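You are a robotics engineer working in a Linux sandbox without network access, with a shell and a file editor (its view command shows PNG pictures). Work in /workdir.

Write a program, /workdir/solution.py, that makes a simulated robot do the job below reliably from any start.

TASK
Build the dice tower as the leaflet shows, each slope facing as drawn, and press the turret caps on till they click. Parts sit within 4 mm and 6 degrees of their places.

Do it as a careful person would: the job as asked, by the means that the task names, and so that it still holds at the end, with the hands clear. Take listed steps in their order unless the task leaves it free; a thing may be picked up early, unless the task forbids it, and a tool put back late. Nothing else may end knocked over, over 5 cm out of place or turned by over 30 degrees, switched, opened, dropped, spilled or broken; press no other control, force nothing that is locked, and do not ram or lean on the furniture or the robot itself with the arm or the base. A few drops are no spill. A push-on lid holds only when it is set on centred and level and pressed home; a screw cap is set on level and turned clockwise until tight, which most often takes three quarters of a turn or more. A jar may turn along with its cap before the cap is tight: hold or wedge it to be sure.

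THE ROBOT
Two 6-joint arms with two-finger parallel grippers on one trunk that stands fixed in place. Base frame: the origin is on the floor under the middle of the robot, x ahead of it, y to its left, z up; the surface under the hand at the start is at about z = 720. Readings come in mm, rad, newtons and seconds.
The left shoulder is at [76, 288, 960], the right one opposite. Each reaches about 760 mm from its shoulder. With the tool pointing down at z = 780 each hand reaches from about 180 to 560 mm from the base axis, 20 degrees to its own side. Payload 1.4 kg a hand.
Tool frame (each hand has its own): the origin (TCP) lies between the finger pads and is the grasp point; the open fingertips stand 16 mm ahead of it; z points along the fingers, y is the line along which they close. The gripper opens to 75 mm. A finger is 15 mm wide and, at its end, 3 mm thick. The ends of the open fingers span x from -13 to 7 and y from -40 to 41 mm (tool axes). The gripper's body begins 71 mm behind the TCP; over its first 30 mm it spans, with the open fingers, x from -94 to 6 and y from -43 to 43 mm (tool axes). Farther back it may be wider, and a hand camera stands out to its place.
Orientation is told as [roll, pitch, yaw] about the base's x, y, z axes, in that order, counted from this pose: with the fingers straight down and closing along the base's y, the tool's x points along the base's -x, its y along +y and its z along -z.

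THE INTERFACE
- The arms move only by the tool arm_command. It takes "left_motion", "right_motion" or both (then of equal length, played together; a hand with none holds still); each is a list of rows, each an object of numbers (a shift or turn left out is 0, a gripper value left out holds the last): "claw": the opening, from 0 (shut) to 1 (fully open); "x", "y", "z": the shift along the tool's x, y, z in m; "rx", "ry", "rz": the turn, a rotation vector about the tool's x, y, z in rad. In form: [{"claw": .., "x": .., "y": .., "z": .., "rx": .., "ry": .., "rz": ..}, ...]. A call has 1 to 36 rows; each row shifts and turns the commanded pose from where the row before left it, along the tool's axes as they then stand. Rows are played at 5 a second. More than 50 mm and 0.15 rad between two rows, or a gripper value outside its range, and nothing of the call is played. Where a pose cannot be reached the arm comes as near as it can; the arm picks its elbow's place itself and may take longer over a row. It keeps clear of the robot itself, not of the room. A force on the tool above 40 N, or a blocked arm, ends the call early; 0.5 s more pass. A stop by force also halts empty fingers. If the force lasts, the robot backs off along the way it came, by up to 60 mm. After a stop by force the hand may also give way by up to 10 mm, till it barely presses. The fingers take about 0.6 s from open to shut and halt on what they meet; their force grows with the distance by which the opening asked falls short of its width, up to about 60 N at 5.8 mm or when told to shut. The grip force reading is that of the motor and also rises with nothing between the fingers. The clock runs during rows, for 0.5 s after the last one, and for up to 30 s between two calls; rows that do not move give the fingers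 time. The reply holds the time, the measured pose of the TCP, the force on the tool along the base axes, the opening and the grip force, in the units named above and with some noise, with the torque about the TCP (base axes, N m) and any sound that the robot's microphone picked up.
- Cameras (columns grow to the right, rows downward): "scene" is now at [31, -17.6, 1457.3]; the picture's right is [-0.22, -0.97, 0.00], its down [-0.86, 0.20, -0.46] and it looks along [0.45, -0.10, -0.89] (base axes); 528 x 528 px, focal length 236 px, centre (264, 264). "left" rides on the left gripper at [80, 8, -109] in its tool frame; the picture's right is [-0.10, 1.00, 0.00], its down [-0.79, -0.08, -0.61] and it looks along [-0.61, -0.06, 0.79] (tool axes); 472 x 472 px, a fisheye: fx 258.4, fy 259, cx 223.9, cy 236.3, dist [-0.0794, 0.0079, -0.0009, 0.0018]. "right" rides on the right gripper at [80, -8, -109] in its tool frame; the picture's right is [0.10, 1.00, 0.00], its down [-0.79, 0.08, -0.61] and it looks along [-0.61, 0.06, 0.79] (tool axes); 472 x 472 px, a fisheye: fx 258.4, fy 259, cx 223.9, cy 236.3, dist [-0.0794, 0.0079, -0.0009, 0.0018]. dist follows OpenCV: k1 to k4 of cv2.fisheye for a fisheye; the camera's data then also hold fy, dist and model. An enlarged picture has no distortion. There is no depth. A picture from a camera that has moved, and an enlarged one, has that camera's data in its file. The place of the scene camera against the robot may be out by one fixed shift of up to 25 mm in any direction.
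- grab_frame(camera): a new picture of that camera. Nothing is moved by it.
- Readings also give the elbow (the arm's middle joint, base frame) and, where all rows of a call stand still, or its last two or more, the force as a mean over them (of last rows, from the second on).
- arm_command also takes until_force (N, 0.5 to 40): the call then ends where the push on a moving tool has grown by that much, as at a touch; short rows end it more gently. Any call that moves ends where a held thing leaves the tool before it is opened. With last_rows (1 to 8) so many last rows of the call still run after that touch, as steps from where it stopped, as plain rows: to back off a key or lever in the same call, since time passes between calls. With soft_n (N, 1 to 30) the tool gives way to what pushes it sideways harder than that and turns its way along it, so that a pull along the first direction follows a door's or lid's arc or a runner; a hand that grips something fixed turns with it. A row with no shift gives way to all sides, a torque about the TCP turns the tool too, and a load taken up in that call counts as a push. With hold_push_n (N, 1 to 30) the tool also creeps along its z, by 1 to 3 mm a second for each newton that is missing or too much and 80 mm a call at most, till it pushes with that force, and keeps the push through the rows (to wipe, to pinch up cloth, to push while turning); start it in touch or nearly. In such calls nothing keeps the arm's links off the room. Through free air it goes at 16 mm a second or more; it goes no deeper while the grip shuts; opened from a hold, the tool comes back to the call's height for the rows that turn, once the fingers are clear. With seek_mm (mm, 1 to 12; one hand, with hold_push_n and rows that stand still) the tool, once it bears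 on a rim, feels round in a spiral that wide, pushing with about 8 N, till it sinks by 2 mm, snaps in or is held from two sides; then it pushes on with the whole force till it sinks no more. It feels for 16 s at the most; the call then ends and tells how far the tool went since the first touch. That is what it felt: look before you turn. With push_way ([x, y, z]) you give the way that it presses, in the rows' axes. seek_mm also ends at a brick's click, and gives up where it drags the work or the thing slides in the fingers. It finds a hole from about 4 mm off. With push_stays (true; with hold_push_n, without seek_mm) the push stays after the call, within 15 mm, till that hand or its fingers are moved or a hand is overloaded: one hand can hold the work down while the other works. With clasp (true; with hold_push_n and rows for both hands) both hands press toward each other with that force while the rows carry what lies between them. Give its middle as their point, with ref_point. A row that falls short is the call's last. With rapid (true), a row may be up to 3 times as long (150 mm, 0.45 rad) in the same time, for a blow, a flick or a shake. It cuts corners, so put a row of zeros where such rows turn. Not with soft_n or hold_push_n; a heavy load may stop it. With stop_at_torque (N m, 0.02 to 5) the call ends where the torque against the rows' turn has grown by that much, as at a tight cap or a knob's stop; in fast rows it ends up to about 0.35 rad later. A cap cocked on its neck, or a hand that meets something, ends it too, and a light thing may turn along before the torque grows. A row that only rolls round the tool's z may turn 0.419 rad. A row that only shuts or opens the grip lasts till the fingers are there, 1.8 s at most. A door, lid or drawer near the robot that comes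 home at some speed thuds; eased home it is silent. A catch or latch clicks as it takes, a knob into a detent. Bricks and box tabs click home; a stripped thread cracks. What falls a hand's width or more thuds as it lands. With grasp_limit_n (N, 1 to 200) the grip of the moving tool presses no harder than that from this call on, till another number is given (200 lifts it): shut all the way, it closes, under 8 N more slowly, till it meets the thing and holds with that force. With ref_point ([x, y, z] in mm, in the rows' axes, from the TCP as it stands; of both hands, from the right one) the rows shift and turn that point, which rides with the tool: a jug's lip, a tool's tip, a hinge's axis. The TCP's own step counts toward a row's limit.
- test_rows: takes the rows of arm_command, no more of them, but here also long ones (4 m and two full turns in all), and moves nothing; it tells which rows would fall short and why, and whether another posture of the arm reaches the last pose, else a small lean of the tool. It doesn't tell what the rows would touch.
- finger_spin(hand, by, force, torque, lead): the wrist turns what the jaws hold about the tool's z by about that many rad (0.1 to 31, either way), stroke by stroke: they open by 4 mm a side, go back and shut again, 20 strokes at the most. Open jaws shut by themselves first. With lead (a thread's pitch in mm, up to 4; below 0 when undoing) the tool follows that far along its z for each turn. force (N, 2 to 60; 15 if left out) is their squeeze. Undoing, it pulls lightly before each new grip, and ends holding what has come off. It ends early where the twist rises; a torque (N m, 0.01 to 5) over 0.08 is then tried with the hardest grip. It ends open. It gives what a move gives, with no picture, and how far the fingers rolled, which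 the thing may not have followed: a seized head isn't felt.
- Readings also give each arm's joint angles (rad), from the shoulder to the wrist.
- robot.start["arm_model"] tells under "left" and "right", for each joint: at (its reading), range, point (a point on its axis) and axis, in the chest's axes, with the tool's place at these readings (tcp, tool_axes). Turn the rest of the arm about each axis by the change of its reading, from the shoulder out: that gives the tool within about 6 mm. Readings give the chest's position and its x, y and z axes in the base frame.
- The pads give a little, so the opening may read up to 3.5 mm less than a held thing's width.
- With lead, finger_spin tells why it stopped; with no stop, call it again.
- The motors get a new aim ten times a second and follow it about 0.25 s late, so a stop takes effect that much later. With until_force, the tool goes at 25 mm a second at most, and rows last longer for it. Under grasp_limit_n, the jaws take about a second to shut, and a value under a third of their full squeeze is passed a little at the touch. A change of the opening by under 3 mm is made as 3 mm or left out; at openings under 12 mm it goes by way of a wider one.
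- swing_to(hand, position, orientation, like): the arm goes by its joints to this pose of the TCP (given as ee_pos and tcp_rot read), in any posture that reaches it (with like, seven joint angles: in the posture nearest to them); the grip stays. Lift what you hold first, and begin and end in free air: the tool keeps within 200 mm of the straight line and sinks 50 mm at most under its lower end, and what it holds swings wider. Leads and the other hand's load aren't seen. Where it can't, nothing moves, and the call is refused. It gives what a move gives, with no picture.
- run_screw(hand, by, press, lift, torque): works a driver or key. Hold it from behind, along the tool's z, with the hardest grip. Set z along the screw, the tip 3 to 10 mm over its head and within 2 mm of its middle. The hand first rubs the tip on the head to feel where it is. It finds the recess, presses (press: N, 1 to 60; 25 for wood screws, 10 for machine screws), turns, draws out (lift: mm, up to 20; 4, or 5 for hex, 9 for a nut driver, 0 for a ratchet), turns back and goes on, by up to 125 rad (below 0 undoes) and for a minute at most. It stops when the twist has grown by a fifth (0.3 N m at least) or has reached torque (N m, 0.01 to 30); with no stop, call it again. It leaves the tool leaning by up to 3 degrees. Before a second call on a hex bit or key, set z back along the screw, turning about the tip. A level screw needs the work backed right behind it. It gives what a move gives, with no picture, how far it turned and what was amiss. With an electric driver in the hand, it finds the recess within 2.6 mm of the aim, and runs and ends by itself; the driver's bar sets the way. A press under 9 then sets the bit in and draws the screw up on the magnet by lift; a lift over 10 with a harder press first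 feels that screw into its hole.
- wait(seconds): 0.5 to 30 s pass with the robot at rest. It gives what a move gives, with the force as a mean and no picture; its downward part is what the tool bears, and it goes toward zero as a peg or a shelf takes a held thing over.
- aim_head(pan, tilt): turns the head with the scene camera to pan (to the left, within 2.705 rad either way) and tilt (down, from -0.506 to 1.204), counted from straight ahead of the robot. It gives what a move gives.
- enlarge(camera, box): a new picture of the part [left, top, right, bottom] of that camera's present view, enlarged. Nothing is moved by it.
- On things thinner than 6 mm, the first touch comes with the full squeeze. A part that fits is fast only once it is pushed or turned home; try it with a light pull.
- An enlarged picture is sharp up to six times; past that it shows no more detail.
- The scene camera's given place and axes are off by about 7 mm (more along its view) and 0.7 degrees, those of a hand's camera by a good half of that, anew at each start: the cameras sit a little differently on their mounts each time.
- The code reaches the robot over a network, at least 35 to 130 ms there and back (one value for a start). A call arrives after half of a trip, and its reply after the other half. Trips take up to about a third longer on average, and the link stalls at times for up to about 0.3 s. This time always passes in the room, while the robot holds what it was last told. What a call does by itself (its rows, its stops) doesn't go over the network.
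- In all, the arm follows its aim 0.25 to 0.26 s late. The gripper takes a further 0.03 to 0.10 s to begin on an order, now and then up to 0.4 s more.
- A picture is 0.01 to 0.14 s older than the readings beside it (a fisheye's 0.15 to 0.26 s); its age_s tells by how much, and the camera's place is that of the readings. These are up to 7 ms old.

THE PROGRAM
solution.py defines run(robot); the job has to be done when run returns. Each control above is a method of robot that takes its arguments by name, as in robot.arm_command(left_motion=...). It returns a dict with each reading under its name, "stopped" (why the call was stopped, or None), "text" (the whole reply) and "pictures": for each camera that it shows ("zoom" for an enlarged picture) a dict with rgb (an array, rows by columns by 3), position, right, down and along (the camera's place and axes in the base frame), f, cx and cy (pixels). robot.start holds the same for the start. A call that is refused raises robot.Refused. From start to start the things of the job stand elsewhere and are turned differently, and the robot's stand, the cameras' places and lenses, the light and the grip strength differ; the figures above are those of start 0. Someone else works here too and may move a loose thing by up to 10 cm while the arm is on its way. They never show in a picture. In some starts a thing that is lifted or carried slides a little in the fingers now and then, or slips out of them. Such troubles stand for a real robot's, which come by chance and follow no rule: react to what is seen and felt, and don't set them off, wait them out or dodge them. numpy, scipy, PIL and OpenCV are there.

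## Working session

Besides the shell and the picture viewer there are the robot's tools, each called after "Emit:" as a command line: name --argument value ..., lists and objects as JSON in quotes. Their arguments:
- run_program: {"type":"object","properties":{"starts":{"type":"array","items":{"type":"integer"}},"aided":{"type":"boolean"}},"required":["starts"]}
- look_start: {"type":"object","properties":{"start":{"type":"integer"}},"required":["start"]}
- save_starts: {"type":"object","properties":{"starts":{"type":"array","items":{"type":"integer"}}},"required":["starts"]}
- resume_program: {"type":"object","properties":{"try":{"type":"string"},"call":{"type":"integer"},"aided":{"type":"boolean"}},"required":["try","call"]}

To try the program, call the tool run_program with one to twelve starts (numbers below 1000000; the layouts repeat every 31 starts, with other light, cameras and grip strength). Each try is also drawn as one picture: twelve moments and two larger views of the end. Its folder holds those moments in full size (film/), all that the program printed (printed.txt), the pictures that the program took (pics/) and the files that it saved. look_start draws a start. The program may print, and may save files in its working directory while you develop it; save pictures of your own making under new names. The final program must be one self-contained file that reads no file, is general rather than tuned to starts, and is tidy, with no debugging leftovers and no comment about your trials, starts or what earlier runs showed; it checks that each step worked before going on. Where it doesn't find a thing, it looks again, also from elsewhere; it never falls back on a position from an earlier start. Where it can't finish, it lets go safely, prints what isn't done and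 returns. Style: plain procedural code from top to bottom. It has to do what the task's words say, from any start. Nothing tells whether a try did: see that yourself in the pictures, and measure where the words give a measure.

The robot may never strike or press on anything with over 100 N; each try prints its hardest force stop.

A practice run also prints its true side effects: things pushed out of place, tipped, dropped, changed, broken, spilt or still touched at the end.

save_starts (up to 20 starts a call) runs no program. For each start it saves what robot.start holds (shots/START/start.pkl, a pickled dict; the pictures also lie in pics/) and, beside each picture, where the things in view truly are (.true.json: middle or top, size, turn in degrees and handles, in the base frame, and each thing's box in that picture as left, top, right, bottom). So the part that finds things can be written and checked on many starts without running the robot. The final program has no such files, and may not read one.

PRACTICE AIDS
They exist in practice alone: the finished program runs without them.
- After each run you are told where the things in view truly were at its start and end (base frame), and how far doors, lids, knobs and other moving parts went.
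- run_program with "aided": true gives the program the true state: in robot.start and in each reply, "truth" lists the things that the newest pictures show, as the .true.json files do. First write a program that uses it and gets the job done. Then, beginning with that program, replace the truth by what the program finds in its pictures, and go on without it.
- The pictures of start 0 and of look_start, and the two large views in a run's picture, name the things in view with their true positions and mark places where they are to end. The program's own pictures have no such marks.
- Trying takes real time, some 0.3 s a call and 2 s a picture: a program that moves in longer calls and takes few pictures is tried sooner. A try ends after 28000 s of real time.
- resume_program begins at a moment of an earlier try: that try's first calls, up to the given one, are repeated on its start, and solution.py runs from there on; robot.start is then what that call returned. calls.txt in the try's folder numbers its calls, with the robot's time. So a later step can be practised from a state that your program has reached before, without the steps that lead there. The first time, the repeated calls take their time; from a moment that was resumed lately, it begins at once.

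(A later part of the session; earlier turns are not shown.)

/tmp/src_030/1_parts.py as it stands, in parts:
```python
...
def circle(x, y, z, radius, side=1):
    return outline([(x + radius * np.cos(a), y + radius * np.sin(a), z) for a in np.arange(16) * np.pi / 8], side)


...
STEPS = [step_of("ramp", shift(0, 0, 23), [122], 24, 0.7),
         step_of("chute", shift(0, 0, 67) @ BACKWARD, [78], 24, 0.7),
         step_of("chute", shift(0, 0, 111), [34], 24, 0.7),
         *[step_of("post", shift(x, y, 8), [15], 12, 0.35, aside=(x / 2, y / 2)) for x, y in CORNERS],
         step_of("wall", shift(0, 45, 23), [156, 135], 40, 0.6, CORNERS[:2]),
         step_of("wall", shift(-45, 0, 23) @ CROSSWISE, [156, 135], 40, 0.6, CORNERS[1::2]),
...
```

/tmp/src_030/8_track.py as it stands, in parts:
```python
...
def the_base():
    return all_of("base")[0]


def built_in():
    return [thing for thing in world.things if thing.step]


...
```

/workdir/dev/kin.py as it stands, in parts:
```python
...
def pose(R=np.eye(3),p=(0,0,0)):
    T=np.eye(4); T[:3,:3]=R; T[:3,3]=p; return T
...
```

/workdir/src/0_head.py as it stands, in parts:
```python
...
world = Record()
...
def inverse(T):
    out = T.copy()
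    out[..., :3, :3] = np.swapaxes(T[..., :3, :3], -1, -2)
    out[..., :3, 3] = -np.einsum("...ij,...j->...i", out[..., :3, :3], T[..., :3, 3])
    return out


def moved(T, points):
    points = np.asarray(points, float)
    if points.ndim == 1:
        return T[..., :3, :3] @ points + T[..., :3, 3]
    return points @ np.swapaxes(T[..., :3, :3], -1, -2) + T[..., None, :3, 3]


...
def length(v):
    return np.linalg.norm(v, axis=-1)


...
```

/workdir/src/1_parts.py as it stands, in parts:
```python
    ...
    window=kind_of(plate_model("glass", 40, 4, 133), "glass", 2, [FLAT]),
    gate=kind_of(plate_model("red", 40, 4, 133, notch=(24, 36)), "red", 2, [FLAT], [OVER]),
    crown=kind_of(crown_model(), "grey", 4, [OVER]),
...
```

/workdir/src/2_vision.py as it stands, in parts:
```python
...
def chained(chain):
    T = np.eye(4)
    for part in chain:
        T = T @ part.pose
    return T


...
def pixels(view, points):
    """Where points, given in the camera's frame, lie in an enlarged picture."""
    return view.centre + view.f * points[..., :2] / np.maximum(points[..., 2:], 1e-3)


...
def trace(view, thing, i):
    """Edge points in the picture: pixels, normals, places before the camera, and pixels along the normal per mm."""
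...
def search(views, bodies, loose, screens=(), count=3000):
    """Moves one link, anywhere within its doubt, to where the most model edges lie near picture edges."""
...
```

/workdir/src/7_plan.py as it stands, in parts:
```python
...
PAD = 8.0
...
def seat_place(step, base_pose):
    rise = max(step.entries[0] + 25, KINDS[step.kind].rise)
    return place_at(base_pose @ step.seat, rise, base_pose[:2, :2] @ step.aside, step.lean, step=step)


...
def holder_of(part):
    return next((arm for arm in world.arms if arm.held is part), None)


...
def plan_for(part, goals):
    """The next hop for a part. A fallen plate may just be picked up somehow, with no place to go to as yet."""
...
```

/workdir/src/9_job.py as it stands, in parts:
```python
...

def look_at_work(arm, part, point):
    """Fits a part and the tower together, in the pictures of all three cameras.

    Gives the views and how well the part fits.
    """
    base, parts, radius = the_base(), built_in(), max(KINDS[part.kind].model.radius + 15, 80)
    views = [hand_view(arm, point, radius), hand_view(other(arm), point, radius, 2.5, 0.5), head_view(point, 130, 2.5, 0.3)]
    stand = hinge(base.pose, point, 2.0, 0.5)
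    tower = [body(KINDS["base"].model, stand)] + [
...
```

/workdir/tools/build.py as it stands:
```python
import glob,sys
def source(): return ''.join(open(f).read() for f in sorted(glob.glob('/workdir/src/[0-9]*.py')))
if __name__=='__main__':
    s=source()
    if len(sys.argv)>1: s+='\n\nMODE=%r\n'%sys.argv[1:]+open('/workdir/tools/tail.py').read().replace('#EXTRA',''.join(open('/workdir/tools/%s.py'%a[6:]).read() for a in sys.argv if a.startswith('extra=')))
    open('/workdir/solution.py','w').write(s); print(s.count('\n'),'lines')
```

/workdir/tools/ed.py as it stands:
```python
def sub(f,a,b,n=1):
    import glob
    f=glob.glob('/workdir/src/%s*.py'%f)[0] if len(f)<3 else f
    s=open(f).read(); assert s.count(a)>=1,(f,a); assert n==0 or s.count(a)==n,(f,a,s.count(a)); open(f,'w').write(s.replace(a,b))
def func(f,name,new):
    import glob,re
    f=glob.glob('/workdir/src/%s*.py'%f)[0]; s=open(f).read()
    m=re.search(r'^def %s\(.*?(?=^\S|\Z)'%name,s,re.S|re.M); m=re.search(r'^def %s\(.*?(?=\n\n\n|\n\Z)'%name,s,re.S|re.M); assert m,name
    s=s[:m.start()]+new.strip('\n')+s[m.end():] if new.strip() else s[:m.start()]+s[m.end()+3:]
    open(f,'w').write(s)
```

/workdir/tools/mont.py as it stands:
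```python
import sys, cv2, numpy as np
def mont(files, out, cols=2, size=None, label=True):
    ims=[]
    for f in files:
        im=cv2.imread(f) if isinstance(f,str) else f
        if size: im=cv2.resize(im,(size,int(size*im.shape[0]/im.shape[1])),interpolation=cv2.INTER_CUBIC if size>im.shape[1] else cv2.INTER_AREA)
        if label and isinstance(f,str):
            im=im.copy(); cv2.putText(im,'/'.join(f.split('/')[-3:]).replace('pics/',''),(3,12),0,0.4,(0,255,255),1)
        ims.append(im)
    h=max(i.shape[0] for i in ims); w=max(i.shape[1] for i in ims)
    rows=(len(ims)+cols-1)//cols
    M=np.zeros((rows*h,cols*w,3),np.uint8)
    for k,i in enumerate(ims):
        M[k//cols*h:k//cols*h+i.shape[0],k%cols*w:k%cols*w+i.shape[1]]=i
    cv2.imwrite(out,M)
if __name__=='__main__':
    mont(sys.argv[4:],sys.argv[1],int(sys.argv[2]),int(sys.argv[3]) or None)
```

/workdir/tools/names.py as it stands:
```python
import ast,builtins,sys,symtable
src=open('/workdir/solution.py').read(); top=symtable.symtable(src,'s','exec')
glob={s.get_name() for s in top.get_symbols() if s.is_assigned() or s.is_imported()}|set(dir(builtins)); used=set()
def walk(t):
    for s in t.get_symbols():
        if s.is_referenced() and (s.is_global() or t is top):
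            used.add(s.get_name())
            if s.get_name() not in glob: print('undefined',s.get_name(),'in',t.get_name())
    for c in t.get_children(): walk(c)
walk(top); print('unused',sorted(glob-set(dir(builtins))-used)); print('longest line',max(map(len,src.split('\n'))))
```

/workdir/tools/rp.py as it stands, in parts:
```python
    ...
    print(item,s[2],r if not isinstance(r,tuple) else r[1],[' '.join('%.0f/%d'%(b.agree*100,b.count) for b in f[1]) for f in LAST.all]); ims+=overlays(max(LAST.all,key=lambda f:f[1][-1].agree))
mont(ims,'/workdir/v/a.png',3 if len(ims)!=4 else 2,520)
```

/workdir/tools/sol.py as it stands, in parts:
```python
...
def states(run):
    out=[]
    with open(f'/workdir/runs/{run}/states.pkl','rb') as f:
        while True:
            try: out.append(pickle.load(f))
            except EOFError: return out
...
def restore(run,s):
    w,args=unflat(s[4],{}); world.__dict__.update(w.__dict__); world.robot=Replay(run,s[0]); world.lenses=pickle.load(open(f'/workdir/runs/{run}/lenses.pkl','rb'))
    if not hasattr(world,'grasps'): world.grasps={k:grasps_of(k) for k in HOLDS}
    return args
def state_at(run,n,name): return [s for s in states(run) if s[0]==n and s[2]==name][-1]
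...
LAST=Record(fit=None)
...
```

```bash
cd /workdir/tools && cat > t1.py <<'E'
from sol import *
run='030_start62'
for n in (603,660,718):
    s=state_at(run,n,'do_step'); restore(run,s)
    for part in built_in(): part.step=min(STEPS,key=lambda k:(k.kind!=part.kind,length(k.seat[:3,3]-part.seat[:3,3])))
    part=[a.held for a in world.arms if a.held][0]
    t=time.time(); p=plan_for(part,[seat_place(STEPS[9],the_base().pose)])
    print(n,p and (p.arm.name,p.place.pose[:3,3],len(p.tools)//2,p.place.keeper is not None),time.time()-t, 'pad in part',moved(inverse(holder_of(part).grip),(0,0,PAD)),'tool z in part',holder_of(part).grip[2,:3])
E
python3 t1.py; cat trial.py; cd ..; tools/s 030_start62 730 845 150 | grep -v "= route\|= set_fingers\|= line_up" | head -40
```

```text
603 ('right', array([ 352.09, -112.28,  742.89]), 1, False) 1.730609655380249 pad in part [ -4.01  -1.18 123.64] tool z in part [ 0.38  0.01 -0.93]
660 None 5.71458888053894 pad in part [19.78 -0.82 14.06] tool z in part [-0.53  0.    0.85]
718 ('right', array([ 624.77, -469.99,  760.  ]), 2, True) 2.2543857097625732 pad in part [ 28.11   1.26 121.47] tool z in part [-0.95 -0.01 -0.31]
def end_trial(part, limit, tilt, push):
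    arm = world.arms[1]
    part.pose = settled(part.kind, part.pose, 5)
    grasps = []
    for top in (0, 1):
        out = np.array([0, 0, 2 * top - 1.0]); c = np.array([0, 0, 133 * top])
        up = np.array([0, np.sign(part.pose[2, 1]), 0])
        T = shift(*c - up * 2); T[:3, 2] = -up; T[:3, 0] = -out; T[:3, 1] = np.cross(T[:3, 2], T[:3, 0])
        grasps.append(T @ turn(Y, tilt) @ shift(-5.6, 0, -16))
    g = max(grasps, key=lambda g: leeway(arm, joints_for(arm, part.pose @ g)) - 0.1 * abs(joints_for(arm, part.pose @ g)[5]))
    set_fingers(arm, 75)
    travel_to(arm, lifted(part.pose @ g, 50)); look_at_part(arm, part, 4, 3)
    way = unit((part.pose @ g)[:3, 0] * (1, 1, 0))
    glide(arm, shift(*-3 * way) @ lifted(part.pose @ g, 5)); look_at_part(arm, part, 2, 2)
    goal = shift(*-2.5 * way) @ lifted(part.pose @ g, 2)
    W = np.array([.3, 1, .5, 40, 5, 40])[:, None] * np.kron(np.eye(2), goal[:3, :3].T)
    line_up(arm, goal, (0, 0, 16), W, 0.4)
    glide(arm, shift(*push * way) @ lifted(hand_pose(arm), -1.5), 2, free=False)
    say('down', fmt(to_step(inverse(part.pose @ g) @ hand_pose(arm)) * (1, 1, 1, 57, 57, 57)), fmt(D.last['right_contact_force']))
    look_at_part(arm, part, 2, 2)
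    say('seen', fmt(to_step(inverse(part.pose @ g) @ hand_pose(arm)) * (1, 1, 1, 57, 57, 57)))
    for s in SIGNS: hand_view(arm, moved(hand_pose(arm), (5, 37 * s, 14)), 10)
    note(world.robot.arm_command(right_motion=[dict(claw=0.0)], grasp_limit_n=limit))
    gaps = [arm.gap]
    note(world.robot.wait(seconds=1)); gaps.append(arm.gap)
    try:
        p0 = hand_pose(arm)
        for a in (0.15, 0.4, 0.7) * (arm.gap > 60):
            glide(arm, shift(*way * 133 * (1 - np.cos(a))) @ lifted(p0, 133 * np.sin(a)), 5, free=False); gaps.append(arm.gap)
    except Trouble as e: say(e)
    head_view(middle_of(part), 130)
    print(limit, tilt, 'gaps', fmt(gaps), vs_truth(part))
    note(world.robot.arm_command(right_motion=[dict(claw=1.0)], grasp_limit_n=200))
    glide(arm, lifted(hand_pose(arm), 50)); look_closely(part)
for limit, tilt, push in ((5, -0.3, 7), (10, -0.3, 7), (20, -0.5, 7)):
    end_trial(part, limit, tilt, push)
 730 1588.9 = look_at_part True q 0.79 [1.9 -0.3 -8.1][-1.2 -1.9 -0.3] tilt 88.1
 733 1593.2 = look_at_part True q 0.69 [1.2 0.7 -0.9][0.2 0.6 0.0] tilt 88.7
 737 1599.1 = find_in_fingers True q 0.69 grip [29.5 0.4 41.8 -138.1 0.0 114.1]
 737 1599.1 do_step 9
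 737 1599.1 = plan_hop None window@[273 -232 809 14 91]
 737 1599.1 = plan_hop None window@[273 -232 809 14 91]
 737 1599.1 put_back right 
 741 1611.5 let_go right 55 
 744 1616.8 RAISE do_step Replan() 
 744 1616.8 do_step 9
 744 1616.8 look_closely window@[276 -234 753 143 88] 
 746 1623.0 RAISE do_step Replan() 
 746 1623.0 do_step 9
 746 1623.0 = plan_hop right grasp[28 0 104 4] T[368 -271 798 4] place[271 -233 762 -15] T[368 -271 798 4] 1 q[0.03 0.57 1.87 0.77 -0.01 0.41][0.03 0.
 746 1623.0 take right window@[271 -233 762 -15 91] 4.36 T[368 -271 798 4] 
 749 1632.1 = look_at_part True q 0.75 [0.4 1.1 -3.1][1.0 1.7 0.4] tilt 92.5
 752 1636.5 = look_at_part True q 0.76 [-0.4 -0.3 0.1][-0.9 0.1 -0.1] tilt 92.3
 756 1642.4 = find_in_fingers True q 0.76 grip [100.2 -0.1 41.5 -132.3 0.4 121.3]
 756 1642.4 do_step 9
 756 1642.4 = plan_hop right grasp[25 1 103 3] T[370 -270 847 6] place[281 197 768 -42] T[356 127 801 5] 3 q[0.04 0.51 1.75 0.99 -0.01 0.42][0.85 1.17
 756 1642.4 set_down right place[281 197 768 -42] 
 759 1655.6 = find_in_fingers True q 0.76 grip [99.5 -0.2 39.5 -130.8 0.5 123.1]
 762 1662.0 let_go right 0 
 769 1673.0 = find_in_fingers True q 0.76 grip [110.8 -0.1 62.7 -146.0 1.0 105.1]
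 769 1673.0 do_step 9
 769 1673.0 = plan_hop right grasp[17 1 122 3] T[375 113 849 20] place[597 -250 720 33] T[576 -263 845 71] 2 q[0.73 1.25 0.48 1.45 -0.34 1.47][-0.10 0
 769 1673.0 set_down right place[597 -250 720 33] 
 771 1683.0 = find_in_fingers True q 0.76 grip [113.8 -2.1 19.8 -120.5 2.4 133.5]
 771 1683.0 RAISE set_down Replan() 
 771 1683.0 do_step 9
 771 1683.0 = plan_hop right grasp[23 0 112 3] T[578 -266 897 71] place[577 -468 760 90] T[577 -356 791 6] 3 q[-0.11 0.49 2.06 -0.57 -0.63 -0.23][-0.0
 771 1683.0 set_down right place[577 -468 760 90] 
 773 1692.1 = find_in_fingers True q 0.76 grip [112.4 0.2 54.6 -138.8 1.3 114.5]
 773 1692.1 RAISE set_down Replan() 
 773 1692.1 do_step 9
 773 1692.1 = plan_hop None window@[575 -461 780 -92 73]
 773 1692.1 = plan_hop None window@[575 -461 780 -92 73]
 773 1692.1 put_back right 
 782 1722.7 let_go right 55 
 785 1728.0 RAISE do_step Replan() 
```

```bash
cd /workdir && for d in runs/02[0-9]_* runs/030_*; do [ -f $d/trace.txt ] && python3 - $d <<'E'
import sys,re
d=sys.argv[1]; L=open(d+'/trace.txt').read().split('\n'); last=''; out=[]; k=0
for l in L:
    if re.search(r' take (left|right)',l): last=l.split()[4].split('@')[0]; k+=1
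    if 'thud' in l: out.append('%s#%d@%s'%(last,k,l.split()[0]))
p=open(d+'/printed.txt').read()
print(d[5:],k,'OK' if 'is built' in p else 'FAIL',' '.join(out))
E
done
```

```text
020_start10 4 FAIL 
020_start13 9 FAIL 
020_start14 4 FAIL 
020_start15 4 FAIL 
020_start17 3 FAIL 
020_start18 3 FAIL 
021_start0 26 OK 
021_start10 38 FAIL 
021_start11 41 OK 
021_start12 45 FAIL ramp#4@122
021_start15 46 OK 
021_start17 23 FAIL 
021_start18 40 FAIL 
021_start2 12 FAIL 
021_start3 27 OK 
021_start4 28 OK 
021_start5 31 OK 
021_start8 13 FAIL window#13@519
022_start10 33 OK 
022_start12 35 OK post#11@351
022_start17 30 OK 
022_start2 25 OK 
022_start32 26 OK 
022_start37 26 OK 
022_start38 25 OK 
022_start40 28 OK 
022_start44 28 OK 
022_start45 15 FAIL 
022_start47 28 OK 
022_start50 42 FAIL cap#19@783 cap#31@1040
023_start2 11 FAIL wall#11@494
023_start47 28 OK 
023_start50 26 OK 
023_start63 3 FAIL 
023_start65 9 FAIL 
023_start66 28 OK 
023_start67 13 FAIL 
023_start68 7 FAIL 
023_start69 13 FAIL wall#12@526
023_start70 27 OK 
023_start71 6 FAIL 
023_start73 11 FAIL 
024_start4 0 FAIL 
025_start33 0 FAIL 
026_start67 1 FAIL 
027_start67 0 FAIL 
028_start67 0 FAIL 
029_start67 27 OK 
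029_start73 25 FAIL cap#17@723
030_start2 26 OK 
030_start45 14 FAIL 
030_start62 22 FAIL window#13@616
030_start68 27 OK 
030_start69 32 OK 
030_start71 29 OK 
030_start72 29 OK 
030_start74 27 OK 
030_start75 29 OK 
030_start77 28 OK 
030_start79 27 OK 
030_start80 25 OK 
```

```bash
cd /workdir && for r in 021_start8:500:530 023_start2:480:505 023_start69:510:535 ; do IFS=: read a b c <<<$r; echo == $a; tools/s $a $b $c 130 | grep -v "= route\|= line_up\|= work" | head -22; done; for d in runs/02[1-3]_* runs/029* runs/030_*; do echo -n "$(basename $d): "; grep -a "RAISE.*\(does not show\|leaves\|left the\|slip\|not in the fingers\)" $d/trace.txt | cut -c1-5,13-130 | tr -s ' ' | tr '\n' '|' | cut -c1-260; echo; done | grep -v ': $'
```

```text
== 021_start8
 500 939.4 = lower_to True h -0.2
 501 940.9 = push_on [0.0 0.0 -6.0] z 874.7 F[-0.4 -0.5 4.3] h -0.6
 501 940.9 let_go right 80 
 504 946.3 check_seat right wall@[340 -138 742 77 0] step8 
 507 946.3 = note_if_seated True 81/337
 507 946.3 do_step 9
 507 946.3 = plan_hop right grasp[0 0 118 4] T[534 -400 854 20] place[374 -192 743 -13] T[372 -192 868 20] q[-0.21 0.75 1.30 0.75 
 508 955.2 take right window@[537 -400 728 -1 0] grasp[0 0 118 4] T[534 -400 854 20] 
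 511 961.5 = look_at_part True q 0.83 [5.3 -2.2 -5.2][-0.3 0.1 0.1] tilt 0.3 vs truth [12.2 -1.9 -4.7]
 514 965.9 = look_at_part True q 0.81 [2.5 0.4 1.2][0.2 -0.5 -0.3] tilt 0.5 vs truth [14.1 -1.7 -3.5]
 518 971.8 = find_in_fingers True q 0.78 grip [43.3 -0.5 118.2 -0.6 -159.3 -0.5] vs truth [10.0 -1.4 -4.3]
 518 971.8 build_in right place[374 -192 743 -13] T[372 -192 868 20] 
 519 975.8 !! {'stopped': 'stopped in row 13 (right hand): the held thing left the tool; the commanded pose is now the measured on
 520 976.5 RAISE build_in Trouble('the right arm did not get there (stopped in row 13 (right hand): the held thing left the tool; 
 520 976.5 survey 
 527 980.9 = search_table gate@[534 -510 728 -1 0] fence@[422 -383 728 89 0] crown@[645 63 720 0 1] cap@[607 201 739 -100 90] cap@
 527 980.9 do_step 9
 527 980.9 look_closely window@[596 44 720 91 2] 
== 023_start2
 480 808.7 = note_if_seated True 77/257
 480 808.7 do_step 8
 480 808.7 = plan_hop right grasp[0 0 127 4] T[532 -505 862 30] place[341 -100 745 77] T[341 -104 879 30] q[-0.45 0.74 1.32 0.62 -
 481 818.3 take right wall@[536 -505 728 4 0] grasp[0 0 127 4] T[532 -505 862 30] 
 484 825.1 = look_at_part True q 0.92 [0.2 -2.8 0.8][-0.8 0.0 0.1] tilt 0.8
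 487 829.3 = look_at_part True q 0.90 [1.1 -0.6 0.2][0.1 -0.3 -0.1] tilt 0.8
 493 838.3 = find_in_fingers True q 0.90 grip [63.3 -0.4 119.8 -0.2 -149.9 -0.2]
 493 838.3 build_in right place[341 -100 745 77] T[341 -104 879 30] 
 494 842.1 !! {'stopped': 'stopped in row 14 (right hand): the held thing left the tool; the commanded pose is now the measured on
 495 842.9 RAISE build_in Trouble('the right arm did not get there (stopped in row 14 (right hand): the held thing left the tool; 
 495 842.9 survey 
 502 848.3 = search_table window@[533 -450 728 4 0] gate@[540 -559 728 4 0] fence@[417 -442 728 94 0] crown@[483 55 728 -0 0] cap@
 502 848.3 do_step 8
 502 848.3 hunt wall 
== 023_start69
 510 885.4 check_seat right wall@[371 -27 743 -13 0] step7 
 513 885.4 = note_if_seated True 92/339
 513 885.4 do_step 8
 513 885.4 = plan_hop right grasp[0 0 127 4] T[471 -468 862 30] place[318 -61 744 77] T[317 -65 877 30] q[-0.42 0.46 1.78 0.41 -0.
 514 893.7 take right wall@[475 -468 728 -5 0] grasp[0 0 127 4] T[471 -468 862 30] 
 517 900.3 = look_at_part True q 0.85 [-1.5 -3.3 2.6][-0.7 -0.3 0.1] tilt 0.8
 521 906.2 = look_at_part True q 0.76 [1.5 0.5 -1.8][0.0 0.4 -0.1] tilt 0.7
 525 912.2 = find_in_fingers True q 0.76 grip [67.5 -0.6 120.4 -0.3 -149.2 -0.5]
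 525 912.2 build_in right place[318 -61 744 77] T[317 -65 877 30] 
 526 918.0 !! {'stopped': 'stopped in row 24 (right hand): the held thing left the tool; the commanded pose is now the measured on
 527 918.8 RAISE build_in Trouble('the right arm did not get there (stopped in row 24 (right hand): the held thing left the tool; 
 527 918.8 survey 
 534 925.0 = search_table window@[480 -413 728 -5 0] gate@[471 -523 728 -5 0] fence@[367 -389 728 85 0] crown@[559 125 721 14 6] c
 534 925.0 do_step 8
 534 925.0 hunt wall 
021_start12:  123 RAISE build_in Trouble('the left arm did not get there (stopped in row 9 (left hand): the held thing left the tool; |

021_start18: 1140 RAISE set_down Trouble('the left arm did not get there (stopped in row 7 (left hand): the held thing left the tool; |1161 RAISE set_down Trouble('the left arm did not get there (stopped in row 17 (left hand): the held thing left the tool;|1198 RAISE set_d

021_start2:  234 RAISE build_in Trouble('the left arm did not get there (stopped in row 8 (left hand): the held thing left the tool; |

021_start5:  771 RAISE take Trouble('the left arm did not get there (stopped in row 7 (left hand): the held thing left the tool; the |1020 RAISE line_up Trouble('the left arm did not get there (stopped in row 5 (left hand): the held thing left the tool; |

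021_start8:  520 RAISE build_in Trouble('the right arm did not get there (stopped in row 13 (right hand): the held thing left the too|

022_start12:  352 RAISE build_in Trouble('the right arm did not get there (stopped in row 31 (right hand): the held thing left the too|

022_start2: 2188 RAISE build_in Trouble('the right arm did not get there (stopped in row 7 (right hand): the held thing left the tool|

022_start45:  621 RAISE build_in Trouble('the right arm did not get there (stopped in row 7 (right hand): the held thing left the tool|

022_start50:  784 RAISE put_back Trouble('the right arm did not get there (stopped in row 27 (right hand): the held thing left the too|1041 RAISE set_down Trouble('the left arm did not get there (stopped in row 20 (left hand): the held thing left the tool;|

023_start2:  495 RAISE build_in Trouble('the right arm did not get there (stopped in row 14 (right hand): the held thing left the too|

023_start63:  101 RAISE take Trouble('the ramp does not show in the fingers') |

023_start69:  527 RAISE build_in Trouble('the right arm did not get there (stopped in row 24 (right hand): the held thing left the too|

029_start73:  724 RAISE build_in Trouble('the right arm did not get there (stopped in row 8 (right hand): the held thing left the tool|

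030_start2:  81 RAISE set_down Trouble('the right arm did not get there (stopped in row 5 (right hand): the held thing left the tool| 105 RAISE set_down Trouble('the right arm did not get there (stopped in row 7 (right hand): the held thing left the tool|

030_start69:  755 RAISE set_down Trouble('the left arm did not get there (stopped in row 6 (left hand): the held thing left the tool; | 849 RAISE build_in Trouble('the right arm did not get there (stopped in row 6 (right hand): the held thing left the tool|

030_start75:  123 RAISE take Trouble('the right arm did not get there (stopped in row 8 (right hand): the held thing left the tool; th|
```

```bash
cd /workdir/tools && cat > t2.py <<'E'
from sol import *
ims=[]
for run in ('030_start68','030_start71','030_start80'):
    S=[s for s in states(run) if s[2]=='look_at_work' and s[3]==10]
    s=S[1]; args=restore(run,s); look_at_work(*args)
    views,bodies,screens=LAST.fit; part=args[1]
    # rectify the gate's face from each view
    row=[]
    for v in views[1:]:
        eye=moved(inverse(part.pose),chained(v.chain)[:3,3]); y=2*np.sign(eye[1])
        xs,zs=np.meshgrid(np.arange(-45,45,.2),np.arange(60,-5,-.2))
        P=np.stack([xs,np.full_like(xs,y),zs],-1)
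        u=pixels(v,moved(inverse(chained(v.chain))@part.pose,P.reshape(-1,3))).reshape(*xs.shape,2).astype(np.float32)
        im=cv2.remap(np.ascontiguousarray(v.rgb[:,:,::-1]),u[...,0],u[...,1],cv2.INTER_CUBIC)
        f=lambda x,z:(int((x+45)*5),int((60-z)*5))
        for p in ((-24,0),(-24,36),(24,36),(24,0),(37,0),(40,6),(-37,0),(-40,6),(0,36)): cv2.circle(im,f(*p),2,(0,255,0),-1)
        cv2.putText(im,str(eye.round()),(5,15),0,.5,(255,255,255))
        row.append(im)
    ims.append(np.hstack(row))
cv2.imwrite('/workdir/v/a.png',np.vstack(ims))
E
python3 t2.py
```

```text
(no output)
```

View /workdir/v/a.png

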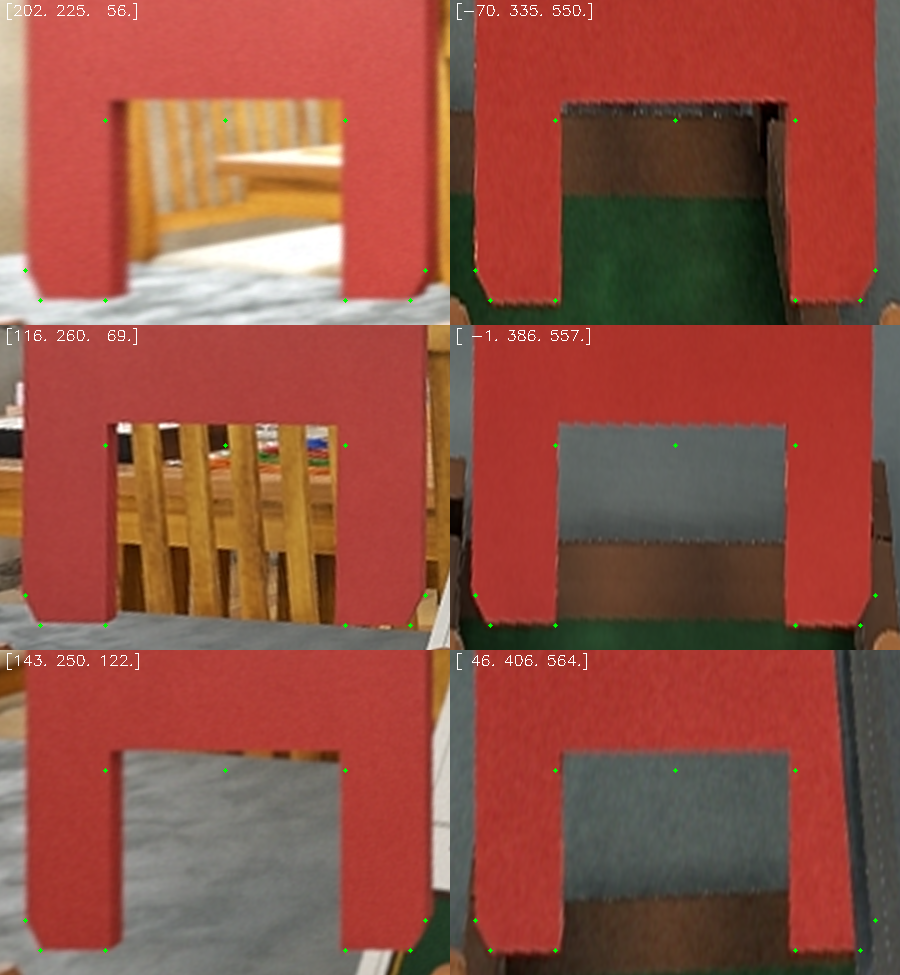

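```bash
cd /workdir && cat > /tmp/e.py <<'E'
import sys; sys.path.insert(0,'/workdir/tools')
from ed import *
sub('1','notch=(24, 36)','notch=(23, 40)')
E
python3 /tmp/e.py; python3 tools/build.py dev=1 && python3 tools/names.py; rm -rf /tmp/src_031; cp -r src /tmp/src_031; df -h /workdir | tail -1; du -sh runs
```

```text
2487 lines
unused ['cap_hold', 'os', 'state']
longest line 323
/dev/vda        252G  5.5G   76G   7% /
4.0G	runs
```

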